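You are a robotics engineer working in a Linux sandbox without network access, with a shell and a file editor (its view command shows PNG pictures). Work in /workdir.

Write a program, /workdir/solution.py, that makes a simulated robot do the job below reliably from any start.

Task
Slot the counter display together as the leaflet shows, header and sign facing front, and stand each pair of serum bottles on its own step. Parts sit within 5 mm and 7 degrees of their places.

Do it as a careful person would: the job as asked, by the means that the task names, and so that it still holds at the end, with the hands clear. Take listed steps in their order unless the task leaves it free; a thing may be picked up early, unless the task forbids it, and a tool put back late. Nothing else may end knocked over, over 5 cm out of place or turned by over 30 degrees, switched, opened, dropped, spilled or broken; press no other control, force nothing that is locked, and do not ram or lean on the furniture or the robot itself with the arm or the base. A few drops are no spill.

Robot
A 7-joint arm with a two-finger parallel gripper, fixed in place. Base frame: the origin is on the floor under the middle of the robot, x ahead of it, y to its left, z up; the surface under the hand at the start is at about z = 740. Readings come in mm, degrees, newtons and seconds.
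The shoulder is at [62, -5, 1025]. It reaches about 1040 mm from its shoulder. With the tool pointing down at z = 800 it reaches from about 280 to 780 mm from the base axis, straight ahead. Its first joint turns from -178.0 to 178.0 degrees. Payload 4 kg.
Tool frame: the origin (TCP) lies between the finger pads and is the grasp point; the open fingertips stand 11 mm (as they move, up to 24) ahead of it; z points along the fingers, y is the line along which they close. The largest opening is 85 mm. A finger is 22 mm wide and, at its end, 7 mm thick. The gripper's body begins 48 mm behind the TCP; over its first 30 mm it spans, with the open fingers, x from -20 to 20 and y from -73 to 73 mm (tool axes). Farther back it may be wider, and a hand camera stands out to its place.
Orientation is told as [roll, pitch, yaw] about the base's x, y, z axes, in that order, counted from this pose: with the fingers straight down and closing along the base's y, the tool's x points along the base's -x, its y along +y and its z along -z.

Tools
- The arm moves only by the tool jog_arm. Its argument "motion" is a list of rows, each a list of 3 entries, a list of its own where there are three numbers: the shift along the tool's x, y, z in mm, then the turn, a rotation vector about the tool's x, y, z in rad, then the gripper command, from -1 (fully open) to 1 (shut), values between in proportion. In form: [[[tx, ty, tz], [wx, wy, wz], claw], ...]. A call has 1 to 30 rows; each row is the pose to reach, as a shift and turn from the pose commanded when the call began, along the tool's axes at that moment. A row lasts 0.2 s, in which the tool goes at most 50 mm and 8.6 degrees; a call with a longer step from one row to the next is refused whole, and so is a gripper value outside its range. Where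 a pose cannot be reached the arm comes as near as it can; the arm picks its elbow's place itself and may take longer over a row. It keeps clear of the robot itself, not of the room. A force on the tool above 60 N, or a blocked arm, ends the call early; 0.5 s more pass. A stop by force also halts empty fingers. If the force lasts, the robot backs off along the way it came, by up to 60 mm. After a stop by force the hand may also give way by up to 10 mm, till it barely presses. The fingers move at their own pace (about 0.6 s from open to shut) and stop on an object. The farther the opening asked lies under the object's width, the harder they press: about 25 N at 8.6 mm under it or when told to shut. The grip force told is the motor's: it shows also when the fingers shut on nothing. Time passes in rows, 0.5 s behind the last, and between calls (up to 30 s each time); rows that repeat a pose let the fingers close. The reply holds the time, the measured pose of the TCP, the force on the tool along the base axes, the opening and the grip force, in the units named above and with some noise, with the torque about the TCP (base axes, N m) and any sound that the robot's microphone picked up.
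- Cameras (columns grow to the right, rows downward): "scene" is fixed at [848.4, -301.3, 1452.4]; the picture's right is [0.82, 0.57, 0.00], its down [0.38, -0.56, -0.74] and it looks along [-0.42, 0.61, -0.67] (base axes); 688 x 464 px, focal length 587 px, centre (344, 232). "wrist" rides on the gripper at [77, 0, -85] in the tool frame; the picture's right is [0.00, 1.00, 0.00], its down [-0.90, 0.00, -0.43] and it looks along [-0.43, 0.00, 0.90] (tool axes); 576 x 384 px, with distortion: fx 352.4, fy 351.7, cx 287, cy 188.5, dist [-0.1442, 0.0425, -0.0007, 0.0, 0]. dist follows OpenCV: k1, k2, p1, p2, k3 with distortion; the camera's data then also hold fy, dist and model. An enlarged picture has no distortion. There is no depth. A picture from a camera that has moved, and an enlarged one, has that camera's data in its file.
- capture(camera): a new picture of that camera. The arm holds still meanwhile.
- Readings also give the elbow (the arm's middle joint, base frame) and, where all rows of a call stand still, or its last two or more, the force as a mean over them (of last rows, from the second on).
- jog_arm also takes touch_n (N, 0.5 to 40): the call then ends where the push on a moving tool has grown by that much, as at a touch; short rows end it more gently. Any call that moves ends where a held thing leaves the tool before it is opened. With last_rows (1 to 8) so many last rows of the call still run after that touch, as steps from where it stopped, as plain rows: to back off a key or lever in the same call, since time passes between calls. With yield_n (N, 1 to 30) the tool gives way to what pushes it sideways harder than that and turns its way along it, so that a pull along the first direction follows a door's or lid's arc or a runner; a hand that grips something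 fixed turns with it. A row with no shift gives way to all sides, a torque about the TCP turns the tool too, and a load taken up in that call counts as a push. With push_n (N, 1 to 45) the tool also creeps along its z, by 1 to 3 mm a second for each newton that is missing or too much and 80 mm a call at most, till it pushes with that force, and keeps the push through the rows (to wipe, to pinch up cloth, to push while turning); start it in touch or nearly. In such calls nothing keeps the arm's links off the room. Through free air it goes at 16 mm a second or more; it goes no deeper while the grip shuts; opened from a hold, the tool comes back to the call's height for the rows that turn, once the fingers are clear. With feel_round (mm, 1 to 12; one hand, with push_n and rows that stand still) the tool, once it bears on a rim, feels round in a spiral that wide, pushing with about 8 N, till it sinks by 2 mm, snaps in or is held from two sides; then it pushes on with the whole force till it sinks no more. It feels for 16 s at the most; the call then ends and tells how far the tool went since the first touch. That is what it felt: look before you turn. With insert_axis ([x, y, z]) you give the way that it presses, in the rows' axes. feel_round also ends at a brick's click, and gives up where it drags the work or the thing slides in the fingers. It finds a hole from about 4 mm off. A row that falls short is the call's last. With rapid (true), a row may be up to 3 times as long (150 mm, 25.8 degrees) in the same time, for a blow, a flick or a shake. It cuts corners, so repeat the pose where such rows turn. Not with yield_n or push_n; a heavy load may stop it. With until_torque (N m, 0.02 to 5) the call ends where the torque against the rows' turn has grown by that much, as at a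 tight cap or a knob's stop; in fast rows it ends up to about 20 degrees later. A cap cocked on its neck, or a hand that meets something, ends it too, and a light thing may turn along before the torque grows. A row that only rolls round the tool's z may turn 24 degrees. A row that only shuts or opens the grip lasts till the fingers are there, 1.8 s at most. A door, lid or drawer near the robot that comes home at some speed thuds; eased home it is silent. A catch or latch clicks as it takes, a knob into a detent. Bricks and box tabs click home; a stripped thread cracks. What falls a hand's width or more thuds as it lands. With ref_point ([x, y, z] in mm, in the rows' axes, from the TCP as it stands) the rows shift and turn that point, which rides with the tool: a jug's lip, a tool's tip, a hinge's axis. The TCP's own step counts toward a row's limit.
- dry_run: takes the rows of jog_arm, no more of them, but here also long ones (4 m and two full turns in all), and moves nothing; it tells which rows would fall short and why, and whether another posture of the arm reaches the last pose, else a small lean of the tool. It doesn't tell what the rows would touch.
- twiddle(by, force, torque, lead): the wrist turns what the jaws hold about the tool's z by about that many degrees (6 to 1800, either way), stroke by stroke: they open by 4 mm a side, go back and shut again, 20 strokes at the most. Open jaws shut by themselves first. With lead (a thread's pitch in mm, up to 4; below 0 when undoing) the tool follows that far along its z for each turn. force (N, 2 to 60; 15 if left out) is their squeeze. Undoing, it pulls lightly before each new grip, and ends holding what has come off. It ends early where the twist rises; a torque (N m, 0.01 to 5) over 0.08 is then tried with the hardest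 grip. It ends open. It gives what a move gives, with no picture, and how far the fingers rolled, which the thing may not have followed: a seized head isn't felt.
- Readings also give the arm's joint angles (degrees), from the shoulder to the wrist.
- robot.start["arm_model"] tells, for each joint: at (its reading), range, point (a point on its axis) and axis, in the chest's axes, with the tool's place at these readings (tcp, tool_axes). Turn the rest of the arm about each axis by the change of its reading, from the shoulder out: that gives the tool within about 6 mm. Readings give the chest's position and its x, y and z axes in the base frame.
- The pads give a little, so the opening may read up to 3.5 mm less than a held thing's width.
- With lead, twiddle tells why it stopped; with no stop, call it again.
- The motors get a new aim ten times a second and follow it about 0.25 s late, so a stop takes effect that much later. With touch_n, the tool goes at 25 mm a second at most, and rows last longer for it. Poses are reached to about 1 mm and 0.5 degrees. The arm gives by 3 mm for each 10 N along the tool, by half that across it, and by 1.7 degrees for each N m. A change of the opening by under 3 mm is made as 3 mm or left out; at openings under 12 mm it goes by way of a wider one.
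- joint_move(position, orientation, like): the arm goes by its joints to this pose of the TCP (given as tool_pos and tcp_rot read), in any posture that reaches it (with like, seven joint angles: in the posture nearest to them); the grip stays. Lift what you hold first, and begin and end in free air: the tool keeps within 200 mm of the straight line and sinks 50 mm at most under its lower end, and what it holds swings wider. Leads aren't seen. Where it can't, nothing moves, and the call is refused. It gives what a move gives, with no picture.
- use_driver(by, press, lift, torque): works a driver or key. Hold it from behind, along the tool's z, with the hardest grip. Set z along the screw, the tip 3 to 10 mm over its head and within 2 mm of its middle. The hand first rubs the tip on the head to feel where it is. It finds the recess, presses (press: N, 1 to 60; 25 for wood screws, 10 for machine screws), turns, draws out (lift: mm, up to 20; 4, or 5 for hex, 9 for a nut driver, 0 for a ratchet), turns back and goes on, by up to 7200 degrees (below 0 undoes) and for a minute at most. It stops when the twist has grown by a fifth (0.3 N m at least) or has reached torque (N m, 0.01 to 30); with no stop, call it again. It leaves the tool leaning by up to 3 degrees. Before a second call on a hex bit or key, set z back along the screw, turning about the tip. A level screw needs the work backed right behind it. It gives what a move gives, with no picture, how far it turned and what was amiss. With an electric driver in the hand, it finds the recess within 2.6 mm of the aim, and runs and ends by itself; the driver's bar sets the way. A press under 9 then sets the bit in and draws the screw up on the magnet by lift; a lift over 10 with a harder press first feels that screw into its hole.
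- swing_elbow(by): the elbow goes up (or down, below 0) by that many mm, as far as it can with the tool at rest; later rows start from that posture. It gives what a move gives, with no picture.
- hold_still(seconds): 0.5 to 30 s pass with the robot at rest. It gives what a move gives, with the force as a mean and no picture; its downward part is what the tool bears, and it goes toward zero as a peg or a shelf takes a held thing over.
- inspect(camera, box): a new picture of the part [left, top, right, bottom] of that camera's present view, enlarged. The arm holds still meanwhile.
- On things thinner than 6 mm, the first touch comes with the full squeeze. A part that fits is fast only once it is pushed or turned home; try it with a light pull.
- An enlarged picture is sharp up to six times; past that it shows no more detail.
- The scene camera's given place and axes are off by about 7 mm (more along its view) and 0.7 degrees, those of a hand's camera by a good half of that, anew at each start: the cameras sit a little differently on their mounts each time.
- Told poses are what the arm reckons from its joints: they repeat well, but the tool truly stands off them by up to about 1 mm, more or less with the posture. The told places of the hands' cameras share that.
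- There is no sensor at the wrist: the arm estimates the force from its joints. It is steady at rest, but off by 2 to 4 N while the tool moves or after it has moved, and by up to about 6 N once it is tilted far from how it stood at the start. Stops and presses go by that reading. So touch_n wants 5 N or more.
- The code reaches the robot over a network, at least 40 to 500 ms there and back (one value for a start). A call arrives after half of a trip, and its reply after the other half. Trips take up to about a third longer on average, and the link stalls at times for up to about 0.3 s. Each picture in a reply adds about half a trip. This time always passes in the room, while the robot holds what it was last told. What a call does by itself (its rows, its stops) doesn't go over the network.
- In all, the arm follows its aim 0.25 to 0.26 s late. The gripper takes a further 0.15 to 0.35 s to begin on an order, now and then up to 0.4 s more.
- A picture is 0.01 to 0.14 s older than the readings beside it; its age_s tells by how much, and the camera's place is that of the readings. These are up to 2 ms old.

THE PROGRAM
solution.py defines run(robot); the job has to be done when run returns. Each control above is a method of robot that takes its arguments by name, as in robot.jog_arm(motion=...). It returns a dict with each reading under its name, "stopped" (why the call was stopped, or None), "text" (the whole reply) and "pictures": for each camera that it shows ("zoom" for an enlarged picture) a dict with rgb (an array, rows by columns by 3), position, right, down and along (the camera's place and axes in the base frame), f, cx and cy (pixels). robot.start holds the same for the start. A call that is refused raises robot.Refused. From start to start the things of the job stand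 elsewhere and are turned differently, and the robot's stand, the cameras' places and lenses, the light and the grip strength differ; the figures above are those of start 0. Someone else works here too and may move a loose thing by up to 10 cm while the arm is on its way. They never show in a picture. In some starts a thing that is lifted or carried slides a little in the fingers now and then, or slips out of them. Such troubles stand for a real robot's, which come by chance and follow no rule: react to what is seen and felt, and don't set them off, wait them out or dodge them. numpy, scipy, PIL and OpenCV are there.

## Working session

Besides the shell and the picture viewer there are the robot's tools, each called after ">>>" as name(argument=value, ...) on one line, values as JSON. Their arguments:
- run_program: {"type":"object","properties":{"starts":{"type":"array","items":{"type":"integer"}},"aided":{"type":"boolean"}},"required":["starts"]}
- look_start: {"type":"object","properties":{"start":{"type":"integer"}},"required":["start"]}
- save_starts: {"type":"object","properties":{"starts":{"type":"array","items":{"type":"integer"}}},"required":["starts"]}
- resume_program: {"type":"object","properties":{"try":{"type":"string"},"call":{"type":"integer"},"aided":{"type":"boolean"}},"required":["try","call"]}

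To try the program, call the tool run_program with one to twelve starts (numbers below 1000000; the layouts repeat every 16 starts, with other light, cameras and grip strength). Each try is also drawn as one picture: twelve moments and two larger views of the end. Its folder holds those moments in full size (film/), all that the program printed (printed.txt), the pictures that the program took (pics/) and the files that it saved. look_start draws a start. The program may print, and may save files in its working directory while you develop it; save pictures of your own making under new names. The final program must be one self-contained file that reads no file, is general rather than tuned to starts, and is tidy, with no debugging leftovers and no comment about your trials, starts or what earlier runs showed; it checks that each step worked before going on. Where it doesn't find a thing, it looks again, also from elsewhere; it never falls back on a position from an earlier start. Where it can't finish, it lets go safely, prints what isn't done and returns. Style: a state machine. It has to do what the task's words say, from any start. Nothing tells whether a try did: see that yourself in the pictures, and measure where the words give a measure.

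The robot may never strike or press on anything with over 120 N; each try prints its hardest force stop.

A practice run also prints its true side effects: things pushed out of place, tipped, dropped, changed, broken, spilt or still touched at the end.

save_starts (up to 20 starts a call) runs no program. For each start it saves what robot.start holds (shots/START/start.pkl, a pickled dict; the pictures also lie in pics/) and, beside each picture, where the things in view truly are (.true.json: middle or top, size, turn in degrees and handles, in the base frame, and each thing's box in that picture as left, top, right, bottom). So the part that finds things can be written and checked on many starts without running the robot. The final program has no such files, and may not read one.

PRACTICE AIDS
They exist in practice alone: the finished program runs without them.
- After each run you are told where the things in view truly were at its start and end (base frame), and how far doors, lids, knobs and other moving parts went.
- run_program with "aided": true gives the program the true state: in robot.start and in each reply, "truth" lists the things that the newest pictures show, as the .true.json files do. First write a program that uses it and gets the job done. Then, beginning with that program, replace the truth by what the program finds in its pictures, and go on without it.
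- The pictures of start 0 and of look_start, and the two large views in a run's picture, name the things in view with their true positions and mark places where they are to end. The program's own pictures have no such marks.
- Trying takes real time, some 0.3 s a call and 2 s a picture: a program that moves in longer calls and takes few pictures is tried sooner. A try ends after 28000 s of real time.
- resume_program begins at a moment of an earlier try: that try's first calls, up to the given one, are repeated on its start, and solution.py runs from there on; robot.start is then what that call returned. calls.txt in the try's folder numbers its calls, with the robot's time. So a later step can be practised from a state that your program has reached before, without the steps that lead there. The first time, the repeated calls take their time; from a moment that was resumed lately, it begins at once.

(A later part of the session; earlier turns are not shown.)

```bash
cd /workdir && cat src/b_vision.py; cat tools/build.py; cat tools/lg.py
```

```text
from a_geometry import *


# ------------------------------------------------------------------ pictures

# Per colour: middle and spread of log(R/G) and of log(B/G), and the least log brightness.
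PALETTE = np.array([(0.14, 0.08, -0.25, 0.10, 3.8),     # kraft
                    (0.11, 0.11, -0.15, 0.13, 3.3),     # cut edge
                    (-0.62, 0.27, 0.01, 0.14, 3.0),     # teal
                    (0.00, 0.07, -0.01, 0.08, 4.1),     # white
                    (0.95, 0.35, -0.12, 0.30, 3.2),     # red
                    (0.40, 0.15, 0.11, 0.09, 3.5),      # pink
                    (0.21, 0.12, 0.44, 0.20, 3.3),      # purple
                    (0.16, 0.14, -0.88, 0.36, 3.3)],    # yellow
                   np.float32)


def tint(rgb):
    logs = np.log(rgb + np.float32(8))
    return logs[..., 0] - logs[..., 1], logs[..., 2] - logs[..., 1], logs.mean(-1)


def likeness(tints, colour):
    """How well pixels match a colour of the palette, from 0 to 1."""
    red, blue, light = tints
    red0, red_spread, blue0, blue_spread, darkest = np.moveaxis(PALETTE[colour], -1, 0)
    apart = ((red - red0) / red_spread) ** 2 + ((blue - blue0) / blue_spread) ** 2
    return np.clip((light - darkest) * 4 + 0.5, 0, 1) / (1 + (apart / 1.6) ** 3)


PLINTH_RGB, BRIGHTEST_RGB = (147, 127, 97), (165, 165, 160)


class Camera:
    """What has been learnt about one camera: the error of its mount and its colour cast."""

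    def __init__(self, on_hand=False):
        self.on_hand = on_hand
        self.correction = np.eye(4)
        self.gains = np.ones(3, np.float32)

    def balance(self, rgb, standard):
        """Sets the gains so that pixels like these come out in the standard colour."""
        self.gains = (np.array(standard) / np.maximum(np.median(rgb, axis=0), 1)).astype(np.float32)


class View:
    """One picture with its camera, and the hand as it stood when the picture was taken."""

    def __init__(self, picture, camera, hand):
        self.camera, self.hand = camera, hand
        self.told = shift(picture["position"])
        left, _, right = np.linalg.svd(np.array([picture[k] for k in ("right", "down", "along")]).T)
        self.told[:3, :3] = left @ right
        self.f, self.fy = picture["f"], picture.get("fy", picture["f"])
        self.cx, self.cy = picture["cx"] - 0.5, picture["cy"] - 0.5
        self.dist = [float(k) for k in picture.get("dist", ())]
        self.image = cv2.GaussianBlur(np.asarray(picture["rgb"], np.float32), (0, 0), 0.7)
        self.height, self.width = self.image.shape[:2]
        self.mapped = None, None

    @property
    def pose(self):
        return self.told @ self.camera.correction

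    @property
    def eye(self):
        return place(self.pose)

    def pixels(self, ahead):
        """Pixel places of points given in the camera's frame; far outside if not in view."""
        depth = np.maximum(ahead[..., 2], 1)
        x, y = ahead[..., 0] / depth, ahead[..., 1] / depth
        if self.dist:
            k1, k2, p1, p2, k3 = self.dist
            r2 = np.minimum(x * x + y * y, 2)
            scale = 1 + r2 * (k1 + r2 * (k2 + r2 * k3))
            x, y = (x * scale + 2 * p1 * x * y + p2 * (r2 + 2 * x * x),
                    y * scale + 2 * p2 * x * y + p1 * (r2 + 2 * y * y))
        u = np.where(ahead[..., 2] > 5, self.cx + self.f * x, -1e3)
        return np.clip(np.stack([u, self.cy + self.fy * y], -1), -1e4, 1e4)

    def project(self, points):
        return self.pixels(apply(inv(self.pose), points))

    def trace(self, ahead, along):
        """Pixel places of edge points, the way out of their faces, and pixels per mm."""
        at = self.pixels(ahead)
        way = unit(self.pixels(ahead + along * 0.5) - at)
        return at, np.stack([-way[..., 1], way[..., 0]], -1), self.f / np.maximum(ahead[..., 2], 5)

    def holds(self, at, margin=0):
        return ((at[..., 0] > margin) & (at[..., 0] < self.width - 1 - margin)
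                & (at[..., 1] > margin) & (at[..., 1] < self.height - 1 - margin))

    def rgb(self, at):
        grid = np.atleast_3d(at).astype(np.float32) if at.ndim == 3 else at[None].astype(np.float32)
        values = cv2.remap(self.image, grid, None, cv2.INTER_LINEAR, borderMode=cv2.BORDER_REPLICATE)
        return values.reshape(*at.shape[:-1], 3) * self.camera.gains

    def brightest(self):
        pixels = self.image[::4, ::4].reshape(-1, 3)
        return pixels[pixels.sum(1) >= np.percentile(pixels.sum(1), 75)]

    @property
    def maps(self):
        """Each colour's likeness over the picture."""
        if self.mapped[0] is not self.camera.gains:
            tints = tint(self.image * self.camera.gains)
            maps = [cv2.GaussianBlur(likeness(tints, c), (0, 0), 1.0) for c in range(len(PALETTE))]
            self.mapped = self.camera.gains, np.array(maps)
        return self.mapped[1]

    @cached_property
    def clear(self):
        """For each colour, where the picture tells of it: that is where the hand doesn't cover it."""
        return np.tile(self.beside(self.hand), (len(PALETTE), 1, 1))

    def without(self, bodies):
        """The same view, telling nothing of the colours of these bodies where it shows them."""
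        view = copy(self)
        view.clear = self.clear.copy()
        for body in bodies:
            view.clear[[body.shape.colour, body.shape.back]] &= self.beside(body.solids)
        return view

    def beside(self, solids):
        covered = np.zeros((self.height, self.width), np.uint8)
        for solid in zip(solids.poses, solids.halves, solids.radii):
            ahead = apply(inv(self.pose), Solids(*solid).surface(12))
            at = self.pixels(ahead[ahead[:, 2] > 25])
            if len(at) > 2:
                cv2.fillConvexPoly(covered, cv2.convexHull(at.astype(np.int32)), 1)
        return covered == 0

    def look_up(self, at, colour):
        """A colour's likeness at pixel places, and whether the picture tells of them."""
        u = np.clip(at[..., 0] + 0.5, 0, self.width - 1).astype(np.intp)
        v = np.clip(at[..., 1] + 0.5, 0, self.height - 1).astype(np.intp)
        return self.maps[colour, v, u], self.holds(at) & self.clear[colour, v, u]


# ------------------------------------------------------------------ fitting models to edges

RESTING = (20, 20, 0.5, 0.1, 0.1, 20)       # how far a pose may be off: shifts, then turns
ANY_POSE = (20, 20, 20, 20, 20, 20)
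NEAR = (3, 2, 1.2, 1.2)                     # how far to look for edges, round by round
FAR = (10, 7, 5, *NEAR)


@dataclass(eq=False)
class Body:
    shape: Shape
    pose: np.ndarray

    @property
    def solids(self):
        return self.shape.solids.at(self.pose)

    @property
    def points(self):
        return apply(self.pose, self.shape.points)


class Play:
    """How far some bodies may be off together, along and about the axes of a frame."""

    def __init__(self, bodies, freedom, frame=None):
        self.bodies, self.freedom = bodies, freedom
        self.frame = shift(place(bodies[0].pose)) if frame is None else frame


@dataclass
class Fit:
    pose: np.ndarray
    seen: float         # mm of outline that the pictures should show
    support: float      # the share of it that they do show
    least: float = 1.0  # that share among the edges of the direction that shows worst

    @property
    def merit(self):
        return self.seen * (self.support - 0.33)


def match_edges(shape, pose, view, others, reach):
    """Looks across the model's outline for the picture's edges.

    Returns the points, the change of their miss with their place, the miss in mm,
    its uncertainty, the quality of each match, the length that it stands for and its direction.
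    """
    edges = shape.edges
    edges = Edges(edges.table[edges.showing(apply(inv(pose), view.eye))])
    to_camera = inv(view.pose) @ pose
    ahead = apply(to_camera, edges.point)
    at, out, scale = view.trace(ahead, edges.along @ to_camera[:3, :3].T)
    points = apply(pose, edges.point)
    keep = view.holds(at, 5)
    if keep.any():
        sight = points[keep] + unit(view.eye - points[keep]) * 1.5
        keep[keep] = ~(view.hand.hide(view.eye, sight, 0.8) | others.hide(view.eye, sight, 0.3)
                       | shape.solids.at(pose).hide(view.eye, sight, -0.7))
    if not keep.any():
        return None
    edges = Edges(edges.table[keep])
    ahead, at, out, scale, points = ahead[keep], at[keep], out[keep], scale[keep], points[keep]

    spread = np.clip(reach * scale, 2.0, 50)
    steps = np.arange(-np.ceil(spread.max()) - 4, np.ceil(spread.max()) + 4.1, 0.5)
    line = at[:, None] + steps[:, None] * out[:, None]
    beside = np.stack([out[:, 1], -out[:, 0]], -1)[:, None]
    rgb = (view.rgb(line - beside) + view.rgb(line) + view.rgb(line + beside)) / 3
    change = norm(rgb[:, 8:-4] - rgb[:, 4:-8], axis=-1)
    light = (rgb[:, 8:-4] + rgb[:, 4:-8]).mean(-1) / 2
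    inside = likeness(tint(rgb[:, 1:-11]), edges.colour[:, None])
    quality = inside * np.tanh(change / (light + 25) * 4)
    quality[:, 1:-1] *= (change[:, 1:-1] >= change[:, :-2]) & (change[:, 1:-1] > change[:, 2:])
    steps = steps[6:-6]
    quality *= (np.abs(steps) <= spread[:, None]) & view.holds(line[:, 6:-6], 2)
    best = (quality * np.exp(-0.7 * (steps / spread[:, None]) ** 2))[:, 1:-1].argmax(1) + 1
    rows = np.arange(len(best))
    before, peak, after = (change[rows, best + k] for k in (-1, 0, 1))
    fine = np.clip(0.25 * (after - before) / np.maximum(2 * peak - before - after, 1e-3), -0.25, 0.25)
    miss = (steps[best] + fine) / scale

    slope = np.stack([((view.pixels(ahead + axis * 0.2) - at) * out).sum(1) for axis in np.eye(3)], 1)
    slope = slope / (0.2 * scale[:, None]) @ view.pose[:3, :3].T
    foreshortened = norm(np.cross(edges.along @ pose[:3, :3].T, unit(view.eye - points)), axis=1)
    error = np.hypot(0.2, 0.5 / scale)
    return points, slope, miss, error, quality[rows, best], edges.length * foreshortened, edges.along


def refine(bodies, views, plays, reaches, others=Solids(), cameras=None):
    """Moves models onto the pictures' edges and returns one Fit for each body.

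    reaches tells how far to look in each round. cameras maps each camera that is to be
    corrected along with the bodies to its freedom.
    """
    cameras = cameras or {}
    mounts = {camera: camera.correction for camera in cameras}
    block = {camera: len(plays) + k for k, camera in enumerate(cameras)}
    spread = np.concatenate([np.zeros(0), *(play.freedom for play in plays), *cameras.values()])
    prior = 1 / np.maximum(spread, 1e-3) ** 2
    x = np.zeros((len(spread) // 6, 6))

    def pose_of(body):
        pose = body.pose
        for play, change in zip(plays, x):
            if body in play.bodies:
                pose = play.frame @ twist(change) @ inv(play.frame) @ pose
        return pose

    def lever(frame, points, slope):
        return np.c_[slope @ frame[:3, :3], np.radians(np.cross(points - place(frame), slope)) @ frame[:3, :3]]

    for reach in reaches:
        poses = [pose_of(body) for body in bodies]
        solids = [body.shape.solids.at(pose) for body, pose in zip(bodies, poses)]
        rows, tally = [], np.zeros((len(bodies), 2, 3))
        for k, (body, pose) in enumerate(zip(bodies, poses)):
            rest = Solids.join([others, *solids[:k], *solids[k + 1:]]).near(place(pose), 260)
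            for view in views:
                found = match_edges(body.shape, pose, view, rest, reach)
                if found is None:
                    continue
                points, slope, miss, error, quality, length, along = found
                J = np.zeros((len(miss), *x.shape))
                for n, play in enumerate(plays):
                    if body in play.bodies:
                        J[:, n] = lever(play.frame, points, slope)
                if view.camera in cameras:
                    J[:, block[view.camera]] = -lever(view.pose, points, slope)
                rows.append(np.c_[J.reshape(len(miss), -1), miss, error, quality ** 2 * length / 8])
                shown = (quality > 0.25) & (np.abs(miss) < 0.5 + 2 * error)
                tally[k] += np.array([length, length * shown]) @ along ** 2
        if not rows:
            break
        rows = np.concatenate(rows)
        J, (miss, error, weight) = rows[:, :-3], rows[:, -3:].T
        step = np.zeros(x.size)
        for width in (reach, reach / 2, reach / 3, reach / 4):
            w = weight / error ** 2 / (1 + ((miss - J @ step) / np.maximum(1.3 * error, width)) ** 2) ** 2
            step = np.linalg.solve(J.T @ (J * w[:, None]) + np.diag(prior), J.T @ (w * miss) - prior * x.ravel())
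        x += step.reshape(x.shape)
        for camera, n in block.items():
            camera.correction = mounts[camera] @ twist(x[n])
    return [Fit(pose_of(body), seen.sum(), shown.sum() / max(seen.sum(), 1),
                (shown / np.maximum(seen, 1))[seen >= 0.15 * seen.sum()].min())
            for body, (seen, shown) in zip(bodies, tally)]


def fit_one(shape, pose, views, freedom, others=Solids(), reaches=NEAR, frame=None):
    body = Body(shape, pose)
    return refine([body], views, [Play([body], freedom, frame)], reaches, others)[0]


# ------------------------------------------------------------------ searching for parts

def colour_scores(shape, poses, views, depth, others=None, stride=1):
    """How well each pose puts the model's colours just inside its outline and not outside."""
    edges = Edges(shape.sparse_edges.table[::stride])
    total = np.zeros(len(poses))
    for view in views:
        shown = np.ones(len(edges.point), bool)
        if others is not None:
            shown = ~others.hide(view.eye, apply(poses[0], edges.point), -1)
        within = np.flatnonzero(view.holds(view.project(poses[:, :3, 3]), -60))
        for batch in np.array_split(within, len(within) // 2000 + 1):
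            T = (inv(view.pose) @ poses[batch]).astype(np.float32)
            R, origin = T[:, :3, :3], T[:, :3, 3]
            eyes = -np.einsum("nij,ni->nj", R, origin)
            n, k = np.nonzero(edges.showing(eyes) & shown)
            ahead = np.einsum("nij,nj->ni", R[n], edges.point[k].astype(np.float32)) + origin[n]
            along = np.einsum("nij,nj->ni", R[n], edges.along[k].astype(np.float32))
            at, out, scale = view.trace(ahead, along)
            across = out * np.maximum(scale * depth, 1.5)[:, None]
            inner, known = view.look_up(at - across, edges.colour[k])
            outer, _ = view.look_up(at + across, edges.colour[k])
            weight = known * edges.length[k]
            if not shape.round:
                weight = weight * np.clip(4 * (unit(eyes[n] - edges.point[k]) * edges.normal[k]).sum(1), 0, 1)
            total[batch] += np.bincount(n, (inner * (1.3 - outer) - 0.45) * weight, len(T))
    return total


def climb(shape, pose, views, spread, others=None, rounds=6):
    """Improves a pose's colour score by trying ever smaller random changes."""
    random = np.random.default_rng(0)
    best = pose[None]
    for k in range(rounds):
        change = random.normal(size=(160, 6)) * spread * 0.68 ** k
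        change[:len(best)] = 0
        poses = best[np.arange(len(change)) % len(best)]
        poses[:, :3, :3] = Rotation.from_rotvec(change[:, 3:], degrees=True).as_matrix() @ poses[:, :3, :3]
        poses[:, :3, 3] += change[:, :3]
        scores = colour_scores(shape, poses, views, max(shape.band * 0.8 ** k, 1.5), others)
        best = poses[np.argsort(-scores)[:6]]
    return best[0]


def colour_at(points, views, colour):
    """How plainly the pictures show a colour at each point."""
    shown, known = np.swapaxes([view.look_up(view.project(points), colour) for view in views], 0, 1)
    return (shown * known).sum(0) / (known.sum(0) + 0.5)


def spread_out(turns, middles):
    poses = np.tile(turns, (len(middles), 1, 1))
    poses[:, :3, 3] += np.repeat(middles, len(turns), 0)
    return poses


def resting_poses(shape, views, spots, rest=UPRIGHT):
    """Poses in one way of lying, at those spots of a top where the part's colour stands out."""
    heights = apply(rest, shape.points)[:, 2]
    middles = spots - Z * heights.min()
    probes = middles + Z * (heights.max() if shape in (PLINTH, STEP) else 0)
    colour = shape.back if rest[2, 1] > 0.9 else shape.colour
    near = (X, -X, Y, -Y, Z, -Z) if shape in (SIGN, HEADER) else (np.zeros(3),)
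    strength = np.max([colour_at(probes + step * 10, views, colour) for step in near], 0)
    if colour == WHITE:
        ring = [turn(Z, yaw)[:3, 0] * 30 for yaw in range(0, 360, 45)]
        strength -= np.min([colour_at(probes + step, views, colour) for step in ring], 0)
    order = np.argsort(-strength)[:2500 if colour == WHITE else 900]
    turns = np.array([turn(Z, yaw) @ rest for yaw in range(5, shape.headings(rest), 10)])
    return spread_out(turns, middles[order[strength[order] > 0.12]])


def loose_poses(shape, views, space, spacing, colour):
    """Poses in every attitude round the blobs of one of the part's colours in a grid of points."""
    size = np.ptp(shape.points, axis=0).max() / spacing
    points = space.reshape(-1, 3)
    strength = colour_at(points, views, colour).reshape(space.shape[:3]) ** 2
    blobs = gaussian_filter(strength, size / 10) - 0.8 * gaussian_filter(strength, (size / 3, size / 3, 0))
    turns = np.tile(np.eye(4), (150 if shape.round else 700, 1, 1))
    turns[:, :3, :3] = Rotation.random(len(turns), 0).as_matrix()
    turns[:, :3, 3] = -turns[:, :3, :3] @ shape.points.mean(0)
    return spread_out(turns, points[np.argsort(-blobs.ravel())[:160]])


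def search(shape, views, poses, others=Solids(), tilts=False, seeds=4, wanted=1):
    """Finds parts from rough poses; returns Fits, the likeliest first.

    It ends when the wanted number show plainly, or when that many seeds have been tried.
    """
    if len(others.poses) and len(poses):
        middles, index = np.unique(poses[:, :3, 3].round(), axis=0, return_inverse=True)
        free = np.concatenate([others.distances(some).min(0) > 0.5 for some in np.array_split(middles, 20)])
        poses = poses[free[index.ravel()]]
    if not len(poses):
        return []
    poses = poses[np.argsort(-colour_scores(shape, poses, views, shape.band, stride=5))[:5000]]
    scores = colour_scores(shape, poses, views, shape.band)
    fits = []
    while len(fits) < seeds and wanted and scores.max() > -np.inf:
        seed = poses[scores.argmax()]
        alike = np.einsum("nij,ij->n", poses[:, :3, :3], seed[:3, :3]) > 2.6
        scores[alike & (norm(poses[:, :3, 3] - place(seed), axis=1) < 25)] = -np.inf
        pose = climb(shape, seed, views, (6, 6, 6, 7, 7, 7) if tilts else (5, 5, 0, 0, 0, 6), others)
        freedom = ANY_POSE if tilts else RESTING
        fit = fit_one(shape, pose, views, freedom, others, (4, *NEAR))
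        rivals = [fit_one(shape, fit.pose @ change, views, freedom, others) for change in shape.lookalikes]
        fit = max([fit, *rivals], key=lambda fit: fit.support * (fit.seen > 50))
        solids = shape.solids.at(fit.pose)
        if fit.support > shape.proof + 0.2 and fit.least > shape.proof and others.clearance(solids.poses[:, :3, 3]) > 0:
            scores[solids.distances(poses[:, :3, 3]).min(0) < 10] = -np.inf
            others, wanted = Solids.join([others, solids]), wanted - 1
        fits.append(fit)
    return sorted(fits, key=lambda fit: -fit.merit)
"""build.py [dev] [RUN CALL [STATE]]: dev adds the hook; RUN CALL embeds a snapshot for resume_program."""
import sys,re,glob,pickle,zlib,base64
def source(dev):
    out=''
    for p in sorted(glob.glob('/workdir/src/[a-f]_*.py'))+['/workdir/tools/devhook.py']*dev:
        s=re.sub(r'\Afrom [a-z]_\w+ import \*\n\n\n','',open(p).read())
        out+=(s if not out else '\n\n'+s)
    return out
if __name__=='__main__':
    out=source(len(sys.argv)>1)
    if len(sys.argv)>3:
        d=glob.glob(f'/workdir/runs/{sys.argv[2]}*')[0]; start=pickle.load(open(d+'/calls.pkl','rb'))[0][2]
        s=[s for s in pickle.load(open(d+'/snaps.pkl','rb')) if s[0]==int(sys.argv[3])][0]
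        name=sys.argv[4] if len(sys.argv)>4 else s[1]
        out=out.replace('RESUME=None','RESUME=%r'%base64.b64encode(zlib.compress(pickle.dumps((start,s[0],name,s[2])))))
    import os
    if os.environ.get('UNTIL'): out=out.replace('UNTIL=None','UNTIL=%r'%os.environ['UNTIL'])
    if os.environ.get('DROP'): out=out.replace('DROP=None','DROP=%s'%os.environ['DROP'])
    open('/workdir/solution.py','w').write(out)
"""lg.py RUNPREFIX: only the unusual lines of each log, and the end state against the truth."""
import sys,glob,re,pickle,numpy as np
NORMAL={'survey>choose','choose>approach','approach>grasp','grasp>carry','aim>insert','insert>release','verify>choose','choose>review','review>stop'}
for d in sorted(glob.glob(f'/workdir/runs/{sys.argv[1]}*'),key=lambda d:int(d.split('start')[1])):
    L=open(d+'/log.txt').read().split('\n'); print('==',d.split('/')[-1],'layout',int(d.split('start')[1])%16,L[-2].split()[1] if len(L)>1 and len(L[-2].split())>1 else '',open(d+'/printed.txt').read().strip()[:200])
    seat=''; n=0
    for l in L:
        w=l.split()
        if not w: continue
        m=re.search(r'choose>approach (.*?) cost',l)
        if m: seat=m.group(1)
        odd=len(w)<3 or w[2] not in NORMAL or "missing ['" in l or "to ''" in l
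        m=re.search(r'slip\(([^)]*)\)',l)
        if m and max(map(abs,map(float,m.group(1).split())))>3.5: odd=True
        m=re.search(r'misfit\(([^)]*)\) ([\d.]+)',l)
        if m and (np.linalg.norm(list(map(float,m.group(1).split())))>3 or float(m.group(2))>3): odd=True
        m=re.search(r'fit (\d+)/([\d.]+)',l)
        if m and float(m.group(2))<(.4 if 'bottle' in seat else .55): odd=True
        if odd:
            n+=1
            if n<=int(sys.argv[2] if len(sys.argv)>2 else 14): print('  ',seat[:12].ljust(12),l[:175])
```

```bash
cd /workdir && python tools/build.py dev && ls runs | tail -22 | tr '\n' ' '
```

```text
013_start104 013_start105 013_start106 013_start107 013_start108 014_start105 015_start106 016_start108 016_start109 016_start110 016_start111 016_start113 016_start114 016_start115 016_start116 016_start121 016_start122 017_start0 018_start0 018_start1 018_start3 018_start5 
```

>>> run_program(starts=[115,121,122,2,4,7], aided=true)

```text
start 115: the program ran to its end; ended at 883 s after 468 calls; force stops 0; side effects: none; picture: runs/019_start115/film.png
truly, at the start (base frame, mm): display side middle [277.0, 574.0, 824.0], turned -45.0 degrees; display side middle [235.0, 617.0, 824.0], turned -45.0 degrees; display step middle [677.0, 394.0, 763.0], turned -45.0 degrees; serum bottle middle [393.0, 345.0, 782.0], turned -20.0 degrees; serum bottle middle [252.0, 500.0, 782.0], turned -98.0 degrees; display step middle [620.0, 337.0, 763.0], turned -45.0 degrees; serum bottle middle [475.0, 263.0, 782.0], turned 30.0 degrees; serum bottle middle [358.0, 399.0, 782.0], turned 75.0 degrees; display step middle [564.0, 281.0, 763.0], turned -45.0 degrees; serum bottle middle [311.0, 427.0, 782.0], turned -70.0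 degrees; serum bottle middle [434.0, 304.0, 782.0], turned 5.0 degrees; display header middle [327.0, 751.0, 800.0], turned -45.0 degrees; display sign middle [171.0, 687.0, 769.0], turned -45.0 degrees; display work board middle [422.0, 493.0, 750.0], turned -45.0 degrees; display plinth middle [451.0, 522.0, 761.0], turned -45.0 degrees
truly, at the end (base frame, mm): display side middle [507.0, 478.0, 830.0], turned -45.0 degrees; display side middle [407.0, 578.0, 830.0], turned -45.0 degrees; display step middle [488.0, 559.0, 867.0], turned 135.0 degrees; serum bottle middle [391.0, 507.0, 850.0], turned -6.0 degrees; serum bottle middle [438.0, 462.0, 850.0], turned -115.0 degrees; display step middle [451.0, 523.0, 837.0], turned 135.0 degrees; serum bottle middle [429.0, 545.0, 880.0], turned 61.0 degrees; serum bottle middle [474.0, 500.0, 880.0], turned 72.0 degrees; display step middle [414.0, 485.0, 807.0], turned 135.0 degrees; serum bottle middle [511.0, 536.0, 910.0], turned -76.0 degrees; serum bottle middle [465.0, 581.0, 910.0], turned 32.0 degrees; display header middle [514.0, 584.0, 912.0], turned -45.0 degrees; display sign middle [382.0, 453.0, 781.0], turned -45.0 degrees; display work board middle [423.0, 492.0, 750.0], turned -45.0 degrees; display plinth middle [451.0, 522.0, 761.0], turned -45.0 degrees
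The display stands complete.

start 121: the program ran to its end; ended at 442 s after 346 calls; force stops 0; side effects: none; picture: runs/019_start121/film.png
truly, at the start (base frame, mm): display side middle [348.0, 503.0, 824.0], turned -45.0 degrees; display side middle [305.0, 546.0, 824.0], turned -45.0 degrees; display step middle [747.0, 323.0, 763.0], turned -45.0 degrees; serum bottle middle [464.0, 274.0, 782.0], turned -20.0 degrees; serum bottle middle [341.0, 397.0, 782.0], turned -95.0 degrees; display step middle [691.0, 267.0, 763.0], turned -45.0 degrees; serum bottle middle [546.0, 192.0, 782.0], turned 30.0 degrees; serum bottle middle [423.0, 315.0, 782.0], turned -45.0 degrees; display step middle [634.0, 210.0, 763.0], turned -45.0 degrees; serum bottle middle [397.0, 351.0, 782.0], turned -71.0 degrees; serum bottle middle [505.0, 233.0, 782.0], turned 5.0 degrees; display header middle [397.0, 680.0, 800.0], turned -45.0 degrees; display sign middle [242.0, 617.0, 769.0], turned -45.0 degrees; display work board middle [493.0, 422.0, 750.0], turned -45.0 degrees; display plinth middle [522.0, 451.0, 761.0], turned -45.0 degrees
truly, at the end (base frame, mm): display side middle [580.0, 408.0, 830.0], turned -45.0 degrees; display side middle [480.0, 507.0, 830.0], turned -45.0 degrees; display step middle [561.0, 489.0, 867.0], turned -44.0 degrees; serum bottle middle [508.0, 392.0, 850.0], turned -3.0 degrees; serum bottle middle [464.0, 438.0, 850.0], turned -96.0 degrees; display step middle [524.0, 451.0, 837.0], turned -45.0 degrees; serum bottle middle [547.0, 429.0, 880.0], turned 54.0 degrees; serum bottle middle [502.0, 474.0, 880.0], turned -37.0 degrees; display step middle [487.0, 414.0, 807.0], turned -45.0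 degrees; serum bottle middle [538.0, 512.0, 910.0], turned -120.0 degrees; serum bottle middle [583.0, 467.0, 910.0], turned 28.0 degrees; display header middle [586.0, 515.0, 912.0], turned -45.0 degrees; display sign middle [455.0, 381.0, 781.0], turned -44.0 degrees; display work board middle [493.0, 423.0, 750.0], turned -45.0 degrees; display plinth middle [524.0, 450.0, 761.0], turned -45.0 degrees
The display stands complete.

start 122: the program ran to its end; ended at 628 s after 411 calls; force stops 0; side effects: none; picture: runs/019_start122/film.png
truly, at the start (base frame, mm): display side middle [454.0, 468.0, 824.0], turned -45.0 degrees; display side middle [412.0, 511.0, 824.0], turned -45.0 degrees; display step middle [853.0, 288.0, 763.0], turned -45.0 degrees; serum bottle middle [570.0, 239.0, 782.0], turned -20.0 degrees; serum bottle middle [436.0, 355.0, 782.0], turned 142.0 degrees; display step middle [797.0, 231.0, 763.0], turned -45.0 degrees; serum bottle middle [652.0, 157.0, 782.0], turned 30.0 degrees; serum bottle middle [529.0, 280.0, 782.0], turned -45.0 degrees; display step middle [740.0, 175.0, 763.0], turned -45.0 degrees; serum bottle middle [488.0, 321.0, 782.0], turned -70.0 degrees; serum bottle middle [611.0, 198.0, 782.0], turned 5.0 degrees; display header middle [503.0, 645.0, 800.0], turned -45.0 degrees; display sign middle [348.0, 581.0, 769.0], turned -45.0 degrees; display work board middle [599.0, 387.0, 750.0], turned -45.0 degrees; display plinth middle [628.0, 416.0, 761.0], turned -45.0 degrees
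truly, at the end (base frame, mm): display side middle [685.0, 373.0, 830.0], turned -45.0 degrees; display side middle [585.0, 472.0, 830.0], turned -45.0 degrees; display step middle [666.0, 455.0, 867.0], turned -45.0 degrees; serum bottle middle [616.0, 356.0, 850.0], turned -20.0 degrees; serum bottle middle [569.0, 401.0, 850.0], turned 143.0 degrees; display step middle [630.0, 417.0, 837.0], turned -45.0 degrees; serum bottle middle [653.0, 393.0, 880.0], turned 38.0 degrees; serum bottle middle [607.0, 439.0, 880.0], turned -28.0 degrees; display step middle [592.0, 379.0, 807.0], turned -45.0 degrees; serum bottle middle [644.0, 479.0, 910.0], turned -71.0 degrees; serum bottle middle [690.0, 434.0, 910.0], turned -8.0 degrees; display header middle [692.0, 479.0, 912.0], turned -45.0 degrees; display sign middle [559.0, 346.0, 781.0], turned -45.0 degrees; display work board middle [599.0, 384.0, 750.0], turned -45.0 degrees; display plinth middle [628.0, 416.0, 761.0], turned -45.0 degrees
The display stands complete.

start 2: the program ran to its end; ended at 658 s after 362 calls; force stops 0; side effects: none; picture: runs/019_start2/film.png
truly, at the start (base frame, mm): display side middle [313.0, 397.0, 824.0], turned -45.0 degrees; display side middle [270.0, 440.0, 824.0], turned -45.0 degrees; display step middle [712.0, 217.0, 763.0], turned -45.0 degrees; serum bottle middle [429.0, 168.0, 782.0], turned -20.0 degrees; serum bottle middle [293.0, 315.0, 782.0], turned 21.0 degrees; display step middle [655.0, 161.0, 763.0], turned -45.0 degrees; serum bottle middle [511.0, 86.0, 782.0], turned 30.0 degrees; serum bottle middle [387.0, 209.0, 782.0], turned -45.0 degrees; display step middle [599.0, 104.0, 763.0], turned -45.0 degrees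; serum bottle middle [346.0, 250.0, 782.0], turned -70.0 degrees; serum bottle middle [485.0, 136.0, 782.0], turned -149.0 degrees; display header middle [362.0, 574.0, 800.0], turned -45.0 degrees; display sign middle [206.0, 511.0, 769.0], turned -45.0 degrees; display work board middle [458.0, 316.0, 750.0], turned -45.0 degrees; display plinth middle [486.0, 345.0, 761.0], turned -45.0 degrees
truly, at the end (base frame, mm): display side middle [547.0, 300.0, 830.0], turned -44.0 degrees; display side middle [447.0, 399.0, 830.0], turned -45.0 degrees; display step middle [529.0, 381.0, 867.0], turned -45.0 degrees; serum bottle middle [477.0, 285.0, 850.0], turned -13.0 degrees; serum bottle middle [431.0, 329.0, 850.0], turned 20.0 degrees; display step middle [492.0, 343.0, 837.0], turned -45.0 degrees; serum bottle middle [515.0, 321.0, 880.0], turned 49.0 degrees; serum bottle middle [470.0, 366.0, 880.0], turned -36.0 degrees; display step middle [454.0, 306.0, 807.0], turned -44.0 degrees; serum bottle middle [505.0, 404.0, 910.0], turned -71.0 degrees; serum bottle middle [551.0, 359.0, 910.0], turned -128.0 degrees; display header middle [553.0, 406.0, 912.0], turned -45.0 degrees; display sign middle [421.0, 274.0, 781.0], turned -45.0 degrees; display work board middle [458.0, 317.0, 750.0], turned -45.0 degrees; display plinth middle [490.0, 343.0, 761.0], turned -44.0 degrees
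The display stands complete.

start 4: the program ran to its end; ended at 442 s after 339 calls; force stops 0; side effects: none; picture: runs/019_start4/film.png
truly, at the start (base frame, mm): display side middle [383.0, 468.0, 824.0], turned -45.0 degrees; display side middle [341.0, 511.0, 824.0], turned -45.0 degrees; display step middle [783.0, 288.0, 763.0], turned -45.0 degrees; serum bottle middle [503.0, 256.0, 782.0], turned -175.0 degrees; serum bottle middle [376.0, 362.0, 782.0], turned -95.0 degrees; display step middle [726.0, 231.0, 763.0], turned -45.0 degrees; serum bottle middle [581.0, 157.0, 782.0], turned 30.0 degrees; serum bottle middle [458.0, 280.0, 782.0], turned -45.0 degrees; display step middle [670.0, 175.0, 763.0], turned -45.0 degrees; serum bottle middle [417.0, 321.0, 782.0], turned -70.0 degrees; serum bottle middle [540.0, 198.0, 782.0], turned 5.0 degrees; display header middle [433.0, 645.0, 800.0], turned -45.0 degrees; display sign middle [277.0, 581.0, 769.0], turned -45.0 degrees
truly, at the end (base frame, mm): display side middle [615.0, 372.0, 830.0], turned -45.0 degrees; display side middle [516.0, 471.0, 830.0], turned -45.0 degrees; display step middle [597.0, 452.0, 867.0], turned -45.0 degrees; serum bottle middle [546.0, 355.0, 850.0], turned -170.0 degrees; serum bottle middle [499.0, 400.0, 850.0], turned -103.0 degrees; display step middle [559.0, 414.0, 837.0], turned -45.0 degrees; serum bottle middle [582.0, 392.0, 880.0], turned 39.0 degrees; serum bottle middle [536.0, 437.0, 880.0], turned -25.0 degrees; display step middle [523.0, 378.0, 807.0], turned -45.0 degrees; serum bottle middle [574.0, 476.0, 910.0], turned -70.0 degrees; serum bottle middle [621.0, 430.0, 910.0], turned 14.0 degrees;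 display header middle [622.0, 478.0, 912.0], turned -45.0 degrees; display sign middle [490.0, 345.0, 781.0], turned -45.0 degrees; display work board middle [528.0, 387.0, 750.0], turned -45.0 degrees; display plinth middle [559.0, 414.0, 761.0], turned -45.0 degrees
The display stands complete.

start 7: the program ran to its end; ended at 478 s after 344 calls; force stops 0; side effects: none; picture: runs/019_start7/film.png
truly, at the start (base frame, mm): display side middle [313.0, 468.0, 824.0], turned -45.0 degrees; display side middle [270.0, 511.0, 824.0], turned -45.0 degrees; display step middle [739.0, 286.0, 763.0], turned -32.0 degrees; serum bottle middle [429.0, 239.0, 782.0], turned -20.0 degrees; serum bottle middle [284.0, 385.0, 782.0], turned 146.0 degrees; display step middle [655.0, 231.0, 763.0], turned -45.0 degrees; serum bottle middle [511.0, 157.0, 782.0], turned 30.0 degrees; serum bottle middle [387.0, 280.0, 782.0], turned -45.0 degrees; display step middle [599.0, 175.0, 763.0], turned -45.0 degrees; serum bottle middle [346.0, 321.0, 782.0], turned -70.0 degrees; serum bottle middle [470.0, 198.0, 782.0], turned 5.0 degrees; display header middle [362.0, 645.0, 800.0], turned -45.0 degrees; display sign middle [206.0, 581.0, 769.0], turned -45.0 degrees
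truly, at the end (base frame, mm): display side middle [547.0, 371.0, 830.0], turned -44.0 degrees; display side middle [447.0, 470.0, 830.0], turned -45.0 degrees; display step middle [529.0, 452.0, 867.0], turned -44.0 degrees; serum bottle middle [432.0, 399.0, 850.0], turned -3.0 degrees; serum bottle middle [477.0, 356.0, 850.0], turned 128.0 degrees; display step middle [492.0, 415.0, 837.0], turned -44.0 degrees; serum bottle middle [515.0, 393.0, 880.0], turned 58.0 degrees; serum bottle middle [469.0, 436.0, 880.0], turned -45.0 degrees; display step middle [454.0, 377.0, 807.0], turned -44.0 degrees; serum bottle middle [505.0, 475.0, 910.0], turned -73.0 degrees; serum bottle middle [552.0, 430.0, 910.0], turned 19.0 degrees; display header middle [553.0, 478.0, 912.0], turned -44.0 degrees; display sign middle [421.0, 344.0, 781.0], turned -44.0 degrees; display work board middle [458.0, 387.0, 750.0], turned -45.0 degrees; display plinth middle [490.0, 414.0, 761.0], turned -44.0 degrees
The display stands complete.
```

```bash
cd /workdir && python tools/lg.py 019 30
```

```text
== 019_start2 layout 2 656s The display stands complete.
   right pink b    ! 297 stopped in row 4: the held thing left the tool; the commanded pose is  [] F [1.7, 0.9, 0.0] w 0.0
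   right pink b 296 537s carry>EXC 
   right pink b 297 540s recover>search 
   right pink b 299 556s search>choose missing []  err(-0.4 0.8 0.1) tilt 0/0
== 019_start4 layout 4 442s The display stands complete.
   right side   33 69s aim>insert slip(-0.5 -0.2 4.0 0.4 1.9 0.0) fit 1212/0.90 err(0.5 1.1 -0.6) tilt 2/2 | base fit 917/0.99 err(1.1 0.0 -1.4) tilt 0/0
   header       154 225s aim>insert slip(-1.8 0.6 7.2 0.0 -0.6 -0.0) fit 1141/0.80 err(2.3 0.8 -3.3) tilt 10/10 | base fit 3625/0.94 err(1.7 0.6 -1.3) tilt 0/0
== 019_start7 layout 7 478s The display stands complete.
   right purple 201 288s aim>insert slip(-0.6 1.0 4.9 0.0 0.4 0.0) fit 459/0.60 err(1.4 0.1 -2.4) tilt 1/0 | base fit 2858/0.87 err(1.2 1.4 -1.8) tilt 0/0
   sign            ! 326 stopped in row 1: the held thing left the tool; the commanded pose is  [] F [1.3, 0.7, -2.3] w 0.0
   sign         323 434s insert>EXC stops [17.3, 17.4] left 17.4 F(-0.9 0.2 -0.3) probes 7
   sign         327 437s recover>search 
   sign         329 452s search>choose missing []  err(1.4 -0.6 -1.7) tilt 0/0 cpu12
== 019_start115 layout 3 882s The display stands complete.
   left purple  182 345s aim>insert slip(1.9 -0.0 3.7 0.5 -0.7 0.0) fit 510/0.51 err(-1.4 0.3 -5.6) tilt 1/1 | base fit 2423/0.94 err(2.5 -1.2 -1.3) tilt 0/0
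   left pink bo 278 487s aim>insert slip(-1.0 0.9 6.3 -0.7 -0.4 0.0) fit 522/0.62 err(1.3 -2.1 -3.0) tilt 1/1 | base fit 2865/0.82 err(2.7 -1.7 -1.1) tilt 0/0
   sign         326 560s aim>carry slip(2.3 -1.0 -2.7 -0.6 0.5 0.5) fit 328/0.89 err(1.3 -1.6 -0.3) tilt 1/0 | base fit 1884/0.89 err(2.7 -1.2 -0.9) tilt 0/0
   sign         329 568s aim>insert slip(0.3 2.4 5.4 0.7 -2.8 -0.3) fit 282/0.94 err(1.9 -1.2 -1.1) tilt 3/3 | base fit 735/0.89 err(2.7 -2.5 -0.6) tilt 0/0
   sign            ! 353 stopped in row 1: the held thing left the tool; the commanded pose is  [] F [1.2, -2.4, -1.2] w 0.0
   sign         352 600s carry>EXC 
   sign         353 604s recover>search 
   sign         355 620s search>choose missing [] sign(-24.2 123.9 189.7)t79 err(2.6 -1.7 -1.4) tilt 0/0 cpu12
   sign         364 620s choose>approach sign cost 15.6 to '' lean 0.0 0.0 tilt 23 30 w42s at(-315.4 -80.9 41.2)t90 cpu46
   sign         364 658s approach>search  fit 349/0.29 err(140.9 208.1 167.3) tilt 79/11
   sign         368 674s search>choose missing [] sign(18.5 107.4 208.4)t59 err(2.8 -1.4 -1.0) tilt 0/0 cpu14
   sign         377 674s choose>approach sign cost 10.4 to '' lean 0.0 0.0 tilt 32 30 w80s at(-160.8 -87.6 20.3)t0
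   sign         377 699s approach>search  fit 420/0.25 err(183.5 191.5 186.2) tilt 59/11
   sign         381 716s search>choose missing [] sign(-163.9 -85.6 20.6)t7 err(2.9 -1.7 -0.9) tilt 0/0 cpu13
   sign            ! 403 stopped in row 22: the held thing left the tool; the commanded pose is [] F [0.4, -1.0, -0.3] w 0.0
   sign         402 756s carry>EXC 
   sign         403 760s recover>search 
   sign         405 777s search>choose missing [] sign(-7.9 -97.8 46.3)t1 err(2.7 -1.3 -1.3) tilt 0/0 cpu13
   sign         414 777s choose>approach sign cost 11.4 to '' lean 0.0 0.0 tilt 1 0 w4 at(-160.8 -87.6 20.3)t0
   sign         427 821s aim>insert slip(-0.6 1.3 10.8 -0.7 0.0 0.3) fit 308/0.94 err(1.4 -1.3 -2.2) tilt 1/1 | base fit 730/0.88 err(1.9 -2.6 -1.0) tilt 0/0
== 019_start121 layout 9 442s The display stands complete.
   middle step  105 161s aim>insert slip(0.1 -0.5 4.6 0.3 -0.0 0.0) fit 755/0.90 err(0.3 0.9 -1.4) tilt 0/0 | base fit 1461/0.97 err(0.3 1.0 -0.9) tilt 0/0
   right purple 203 287s insert>aim stops [] left 21.5 F(0.3 0.8 -0.3) probes 7
== 019_start122 layout 10 627s The display stands complete.
   top step     117 191s choose>approach top step cost 12.1 to '' lean 13.75 0.0 tilt 10 10 w44 at(249.7 -90.7 15.6)t0
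   top step     130 212s aim>insert slip(-2.7 -0.5 9.6 -1.8 0.2 0.7) fit 922/0.91 err(-1.8 1.2 -3.3) tilt 2/8 | base fit 35/1.00 err(-1.5 -0.0 -2.9) tilt 0/0
   header       165 255s choose>approach header cost 10.8 to '' lean 8.0 0.0 tilt 5 5 w6 at(-160.2 -85.3 52.7)t0
   header       169 279s grasp>EXC w 6.0
   header       177 282s recover>carry 
   sign            ! 370 stopped in row 8: the held thing left the tool; the commanded pose is  ['heard: thud'] F [0.3, 0.3, 0.0] w 0.0
   sign         369 545s carry>EXC 
   sign         370 548s recover>search 
   sign         372 565s search>choose missing [] sign(-261.3 -86.8 30.7)t4 err(-1.2 -0.5 -3.0) tilt 0/0 cpu12
```

```bash
cd /workdir && grep -n "" runs/019_start115/log.txt | awk -F: '$1>84' | cut -c1-210 | tail -42; echo; grep -A9 "header cost" runs/019_start122/log.txt | cut -c1-200|head -24; echo; tail -16 runs/019_start7/log.txt | cut -c1-200
```

```text
85:352 600s carry>EXC 
86:353 604s recover>search 
87:355 620s search>choose missing [] sign(-24.2 123.9 189.7)t79 err(2.6 -1.7 -1.4) tilt 0/0 cpu12
88:364 620s choose>approach sign cost 15.6 to '' lean 0.0 0.0 tilt 23 30 w42s at(-315.4 -80.9 41.2)t90 cpu46
89:364 658s approach>search  fit 349/0.29 err(140.9 208.1 167.3) tilt 79/11
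90:368 674s search>choose missing [] sign(18.5 107.4 208.4)t59 err(2.8 -1.4 -1.0) tilt 0/0 cpu14
91:377 674s choose>approach sign cost 10.4 to '' lean 0.0 0.0 tilt 32 30 w80s at(-160.8 -87.6 20.3)t0
92:377 699s approach>search  fit 420/0.25 err(183.5 191.5 186.2) tilt 59/11
93:381 716s search>choose missing [] sign(-163.9 -85.6 20.6)t7 err(2.9 -1.7 -0.9) tilt 0/0 cpu13
94:390 716s choose>approach sign cost 4.9 to 'sign' lean 0.0 0.0 tilt 7 0 w4
95:390 738s approach>grasp  fit 300/0.96 err(0.7 -1.4 -2.1) tilt 9/11
96:394 751s grasp>carry w 4.0
97:   ! 403 stopped in row 22: the held thing left the tool; the commanded pose is [] F [0.4, -1.0, -0.3] w 0.0
98:402 756s carry>EXC 
99:403 760s recover>search 
100:405 777s search>choose missing [] sign(-7.9 -97.8 46.3)t1 err(2.7 -1.3 -1.3) tilt 0/0 cpu13
101:414 777s choose>approach sign cost 11.4 to '' lean 0.0 0.0 tilt 1 0 w4 at(-160.8 -87.6 20.3)t0
102:414 802s approach>grasp  fit 464/0.98 err(1.3 -0.0 -1.2) tilt 0/0
103:418 815s grasp>carry w 4.0
104:427 821s aim>insert slip(-0.6 1.3 10.8 -0.7 0.0 0.3) fit 308/0.94 err(1.4 -1.3 -2.2) tilt 1/1 | base fit 730/0.88 err(1.9 -2.6 -1.0) tilt 0/0
105:429 829s insert>release stops [0.8] left 0.8 F(1.1 0.2 0.3) probes 7
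106:436 833s verify>choose misfit(-0.8 -0.1 1.4) 0.8 fit 297/0.97 err(1.9 -2.0 -1.9) tilt 1/0
107:438 833s choose>approach sign cost 5.0 to 'sign' lean 0.0 0.0 tilt 1 0 w4
108:438 838s approach>grasp  fit 295/0.97 err(1.8 -1.8 -2.1) tilt 1/0
109:442 850s grasp>carry w 4.0
110:451 856s aim>insert slip(-1.3 -0.7 -1.5 -0.4 0.5 0.4) fit 305/0.94 err(1.8 -0.7 -0.9) tilt 1/0 | base fit 1892/0.91 err(2.1 -0.8 -1.0) tilt 0/0
111:453 864s insert>release stops [] left 0.8 F(1.6 -4.5 6.9) probes 7
112:460 868s verify>choose misfit(0.4 0.3 -0.0) 0.2 fit 346/1.00 err(2.0 -0.8 -1.3) tilt 1/0
113:462 868s choose>review 
114:462 882s review>stop missing []  err(2.5 -1.4 -0.6) tilt 0/0

165 255s choose>approach header cost 10.8 to '' lean 8.0 0.0 tilt 5 5 w6 at(-160.2 -85.3 52.7)t0
165 266s approach>grasp  fit 2639/0.87 err(-1.1 -0.2 -2.0) tilt 0/0
169 279s grasp>EXC w 6.0
177 282s recover>carry 
180 287s aim>insert slip(1.8 -1.9 2.0 0.2 0.1 -0.1) fit 1573/0.96 err(-2.0 0.2 -1.7) tilt 0/1 | base fit 1460/0.98 err(-2.1 -1.0 -2.0) tilt 0/0
182 295s insert>release stops [] left -0.5 F(0.2 -1.5 3.3) probes 6
189 299s verify>choose misfit(0.0 -0.6 -0.0) 0.2 fit 1719/0.97 err(-1.9 -0.3 -2.3) tilt 0/0
191 299s choose>approach header cost 5.7 to 'header' lean 0.0 15.5 tilt 5 5 w6
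191 305s approach>grasp  fit 1725/0.96 err(-2.1 -0.0 -2.6) tilt 0/0
195 317s grasp>carry w 6.0
204 322s aim>insert slip(-1.6 0.4 0.2 0.1 -0.0 -0.1) fit 1320/0.94 err(-1.3 0.9 -3.3) tilt 16/16 | base fit 2523/0.98 err(-1.1 0.3 -2.2) tilt 0/0
206 331s insert>release stops [14.8] left 14.8 F(0.5 -0.1 1.0) probes 7
213 334s verify>choose misfit(0.2 -0.1 1.6) 0.1 fit 2568/0.91 err(-0.8 -0.5 -1.1) tilt 0/0
215 334s choose>approach left purple bottle cost 1.2 to 'left purple bottle' lean 0.0 0.0 tilt 20 20 w26
215 342s approach>grasp  fit 468/0.76 err(-2.0 -0.7 -3.8) tilt 0/0
219 353s grasp>carry w 25.5
228 357s aim>insert slip(-1.3 -1.3 1.0 0.0 -0.3 -0.1) fit 458/0.65 err(-1.5 -1.6 -2.3) tilt 0/0 | base fit 3709/0.82 err(-1.8 -0.5 -2.7) tilt 0/0

284 381s choose>approach right pink bottle cost 0.1 to 'right pink bottle' lean 0.0 0.0 tilt 0 0 w26
284 386s approach>grasp  fit 567/0.79 err(1.8 0.0 -3.0) tilt 0/0
288 395s grasp>carry w 25.7
297 399s aim>insert slip(-0.5 1.1 0.0 -0.1 -0.0 0.0) fit 498/0.58 err(1.1 -0.3 -2.6) tilt 0/0 | base fit 3337/0.82 err(0.9 -0.3 -1.5) tilt 0/0
299 405s insert>release stops [] left -1.3 F(-0.9 0.4 0.3) probes 7
306 408s verify>choose misfit(-0.7 2.2 -0.4) 0.2 fit 488/0.72 err(1.0 0.1 -2.5) tilt 0/0
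308 408s choose>approach sign cost 5.0 to 'sign' lean 0.0 0.0 tilt 0 0 w4
308 415s approach>grasp  fit 417/0.98 err(0.7 -0.5 -2.3) tilt 0/0
312 425s grasp>carry w 4.0
321 429s aim>insert slip(-0.2 -0.4 0.3 -0.2 0.2 -0.2) fit 277/0.98 err(1.0 0.3 -1.7) tilt 0/0 | base fit 2280/0.93 err(0.9 -0.5 -1.8) tilt 0/0
   ! 326 stopped in row 1: the held thing left the tool; the commanded pose is  [] F [1.3, 0.7, -2.3] w 0.0
323 434s insert>EXC stops [17.3, 17.4] left 17.4 F(-0.9 0.2 -0.3) probes 7
327 437s recover>search 
329 452s search>choose missing []  err(1.4 -0.6 -1.7) tilt 0/0 cpu12
338 452s choose>review 
338 478s review>stop missing []  err(1.3 -0.7 -1.5) tilt 0/0
```

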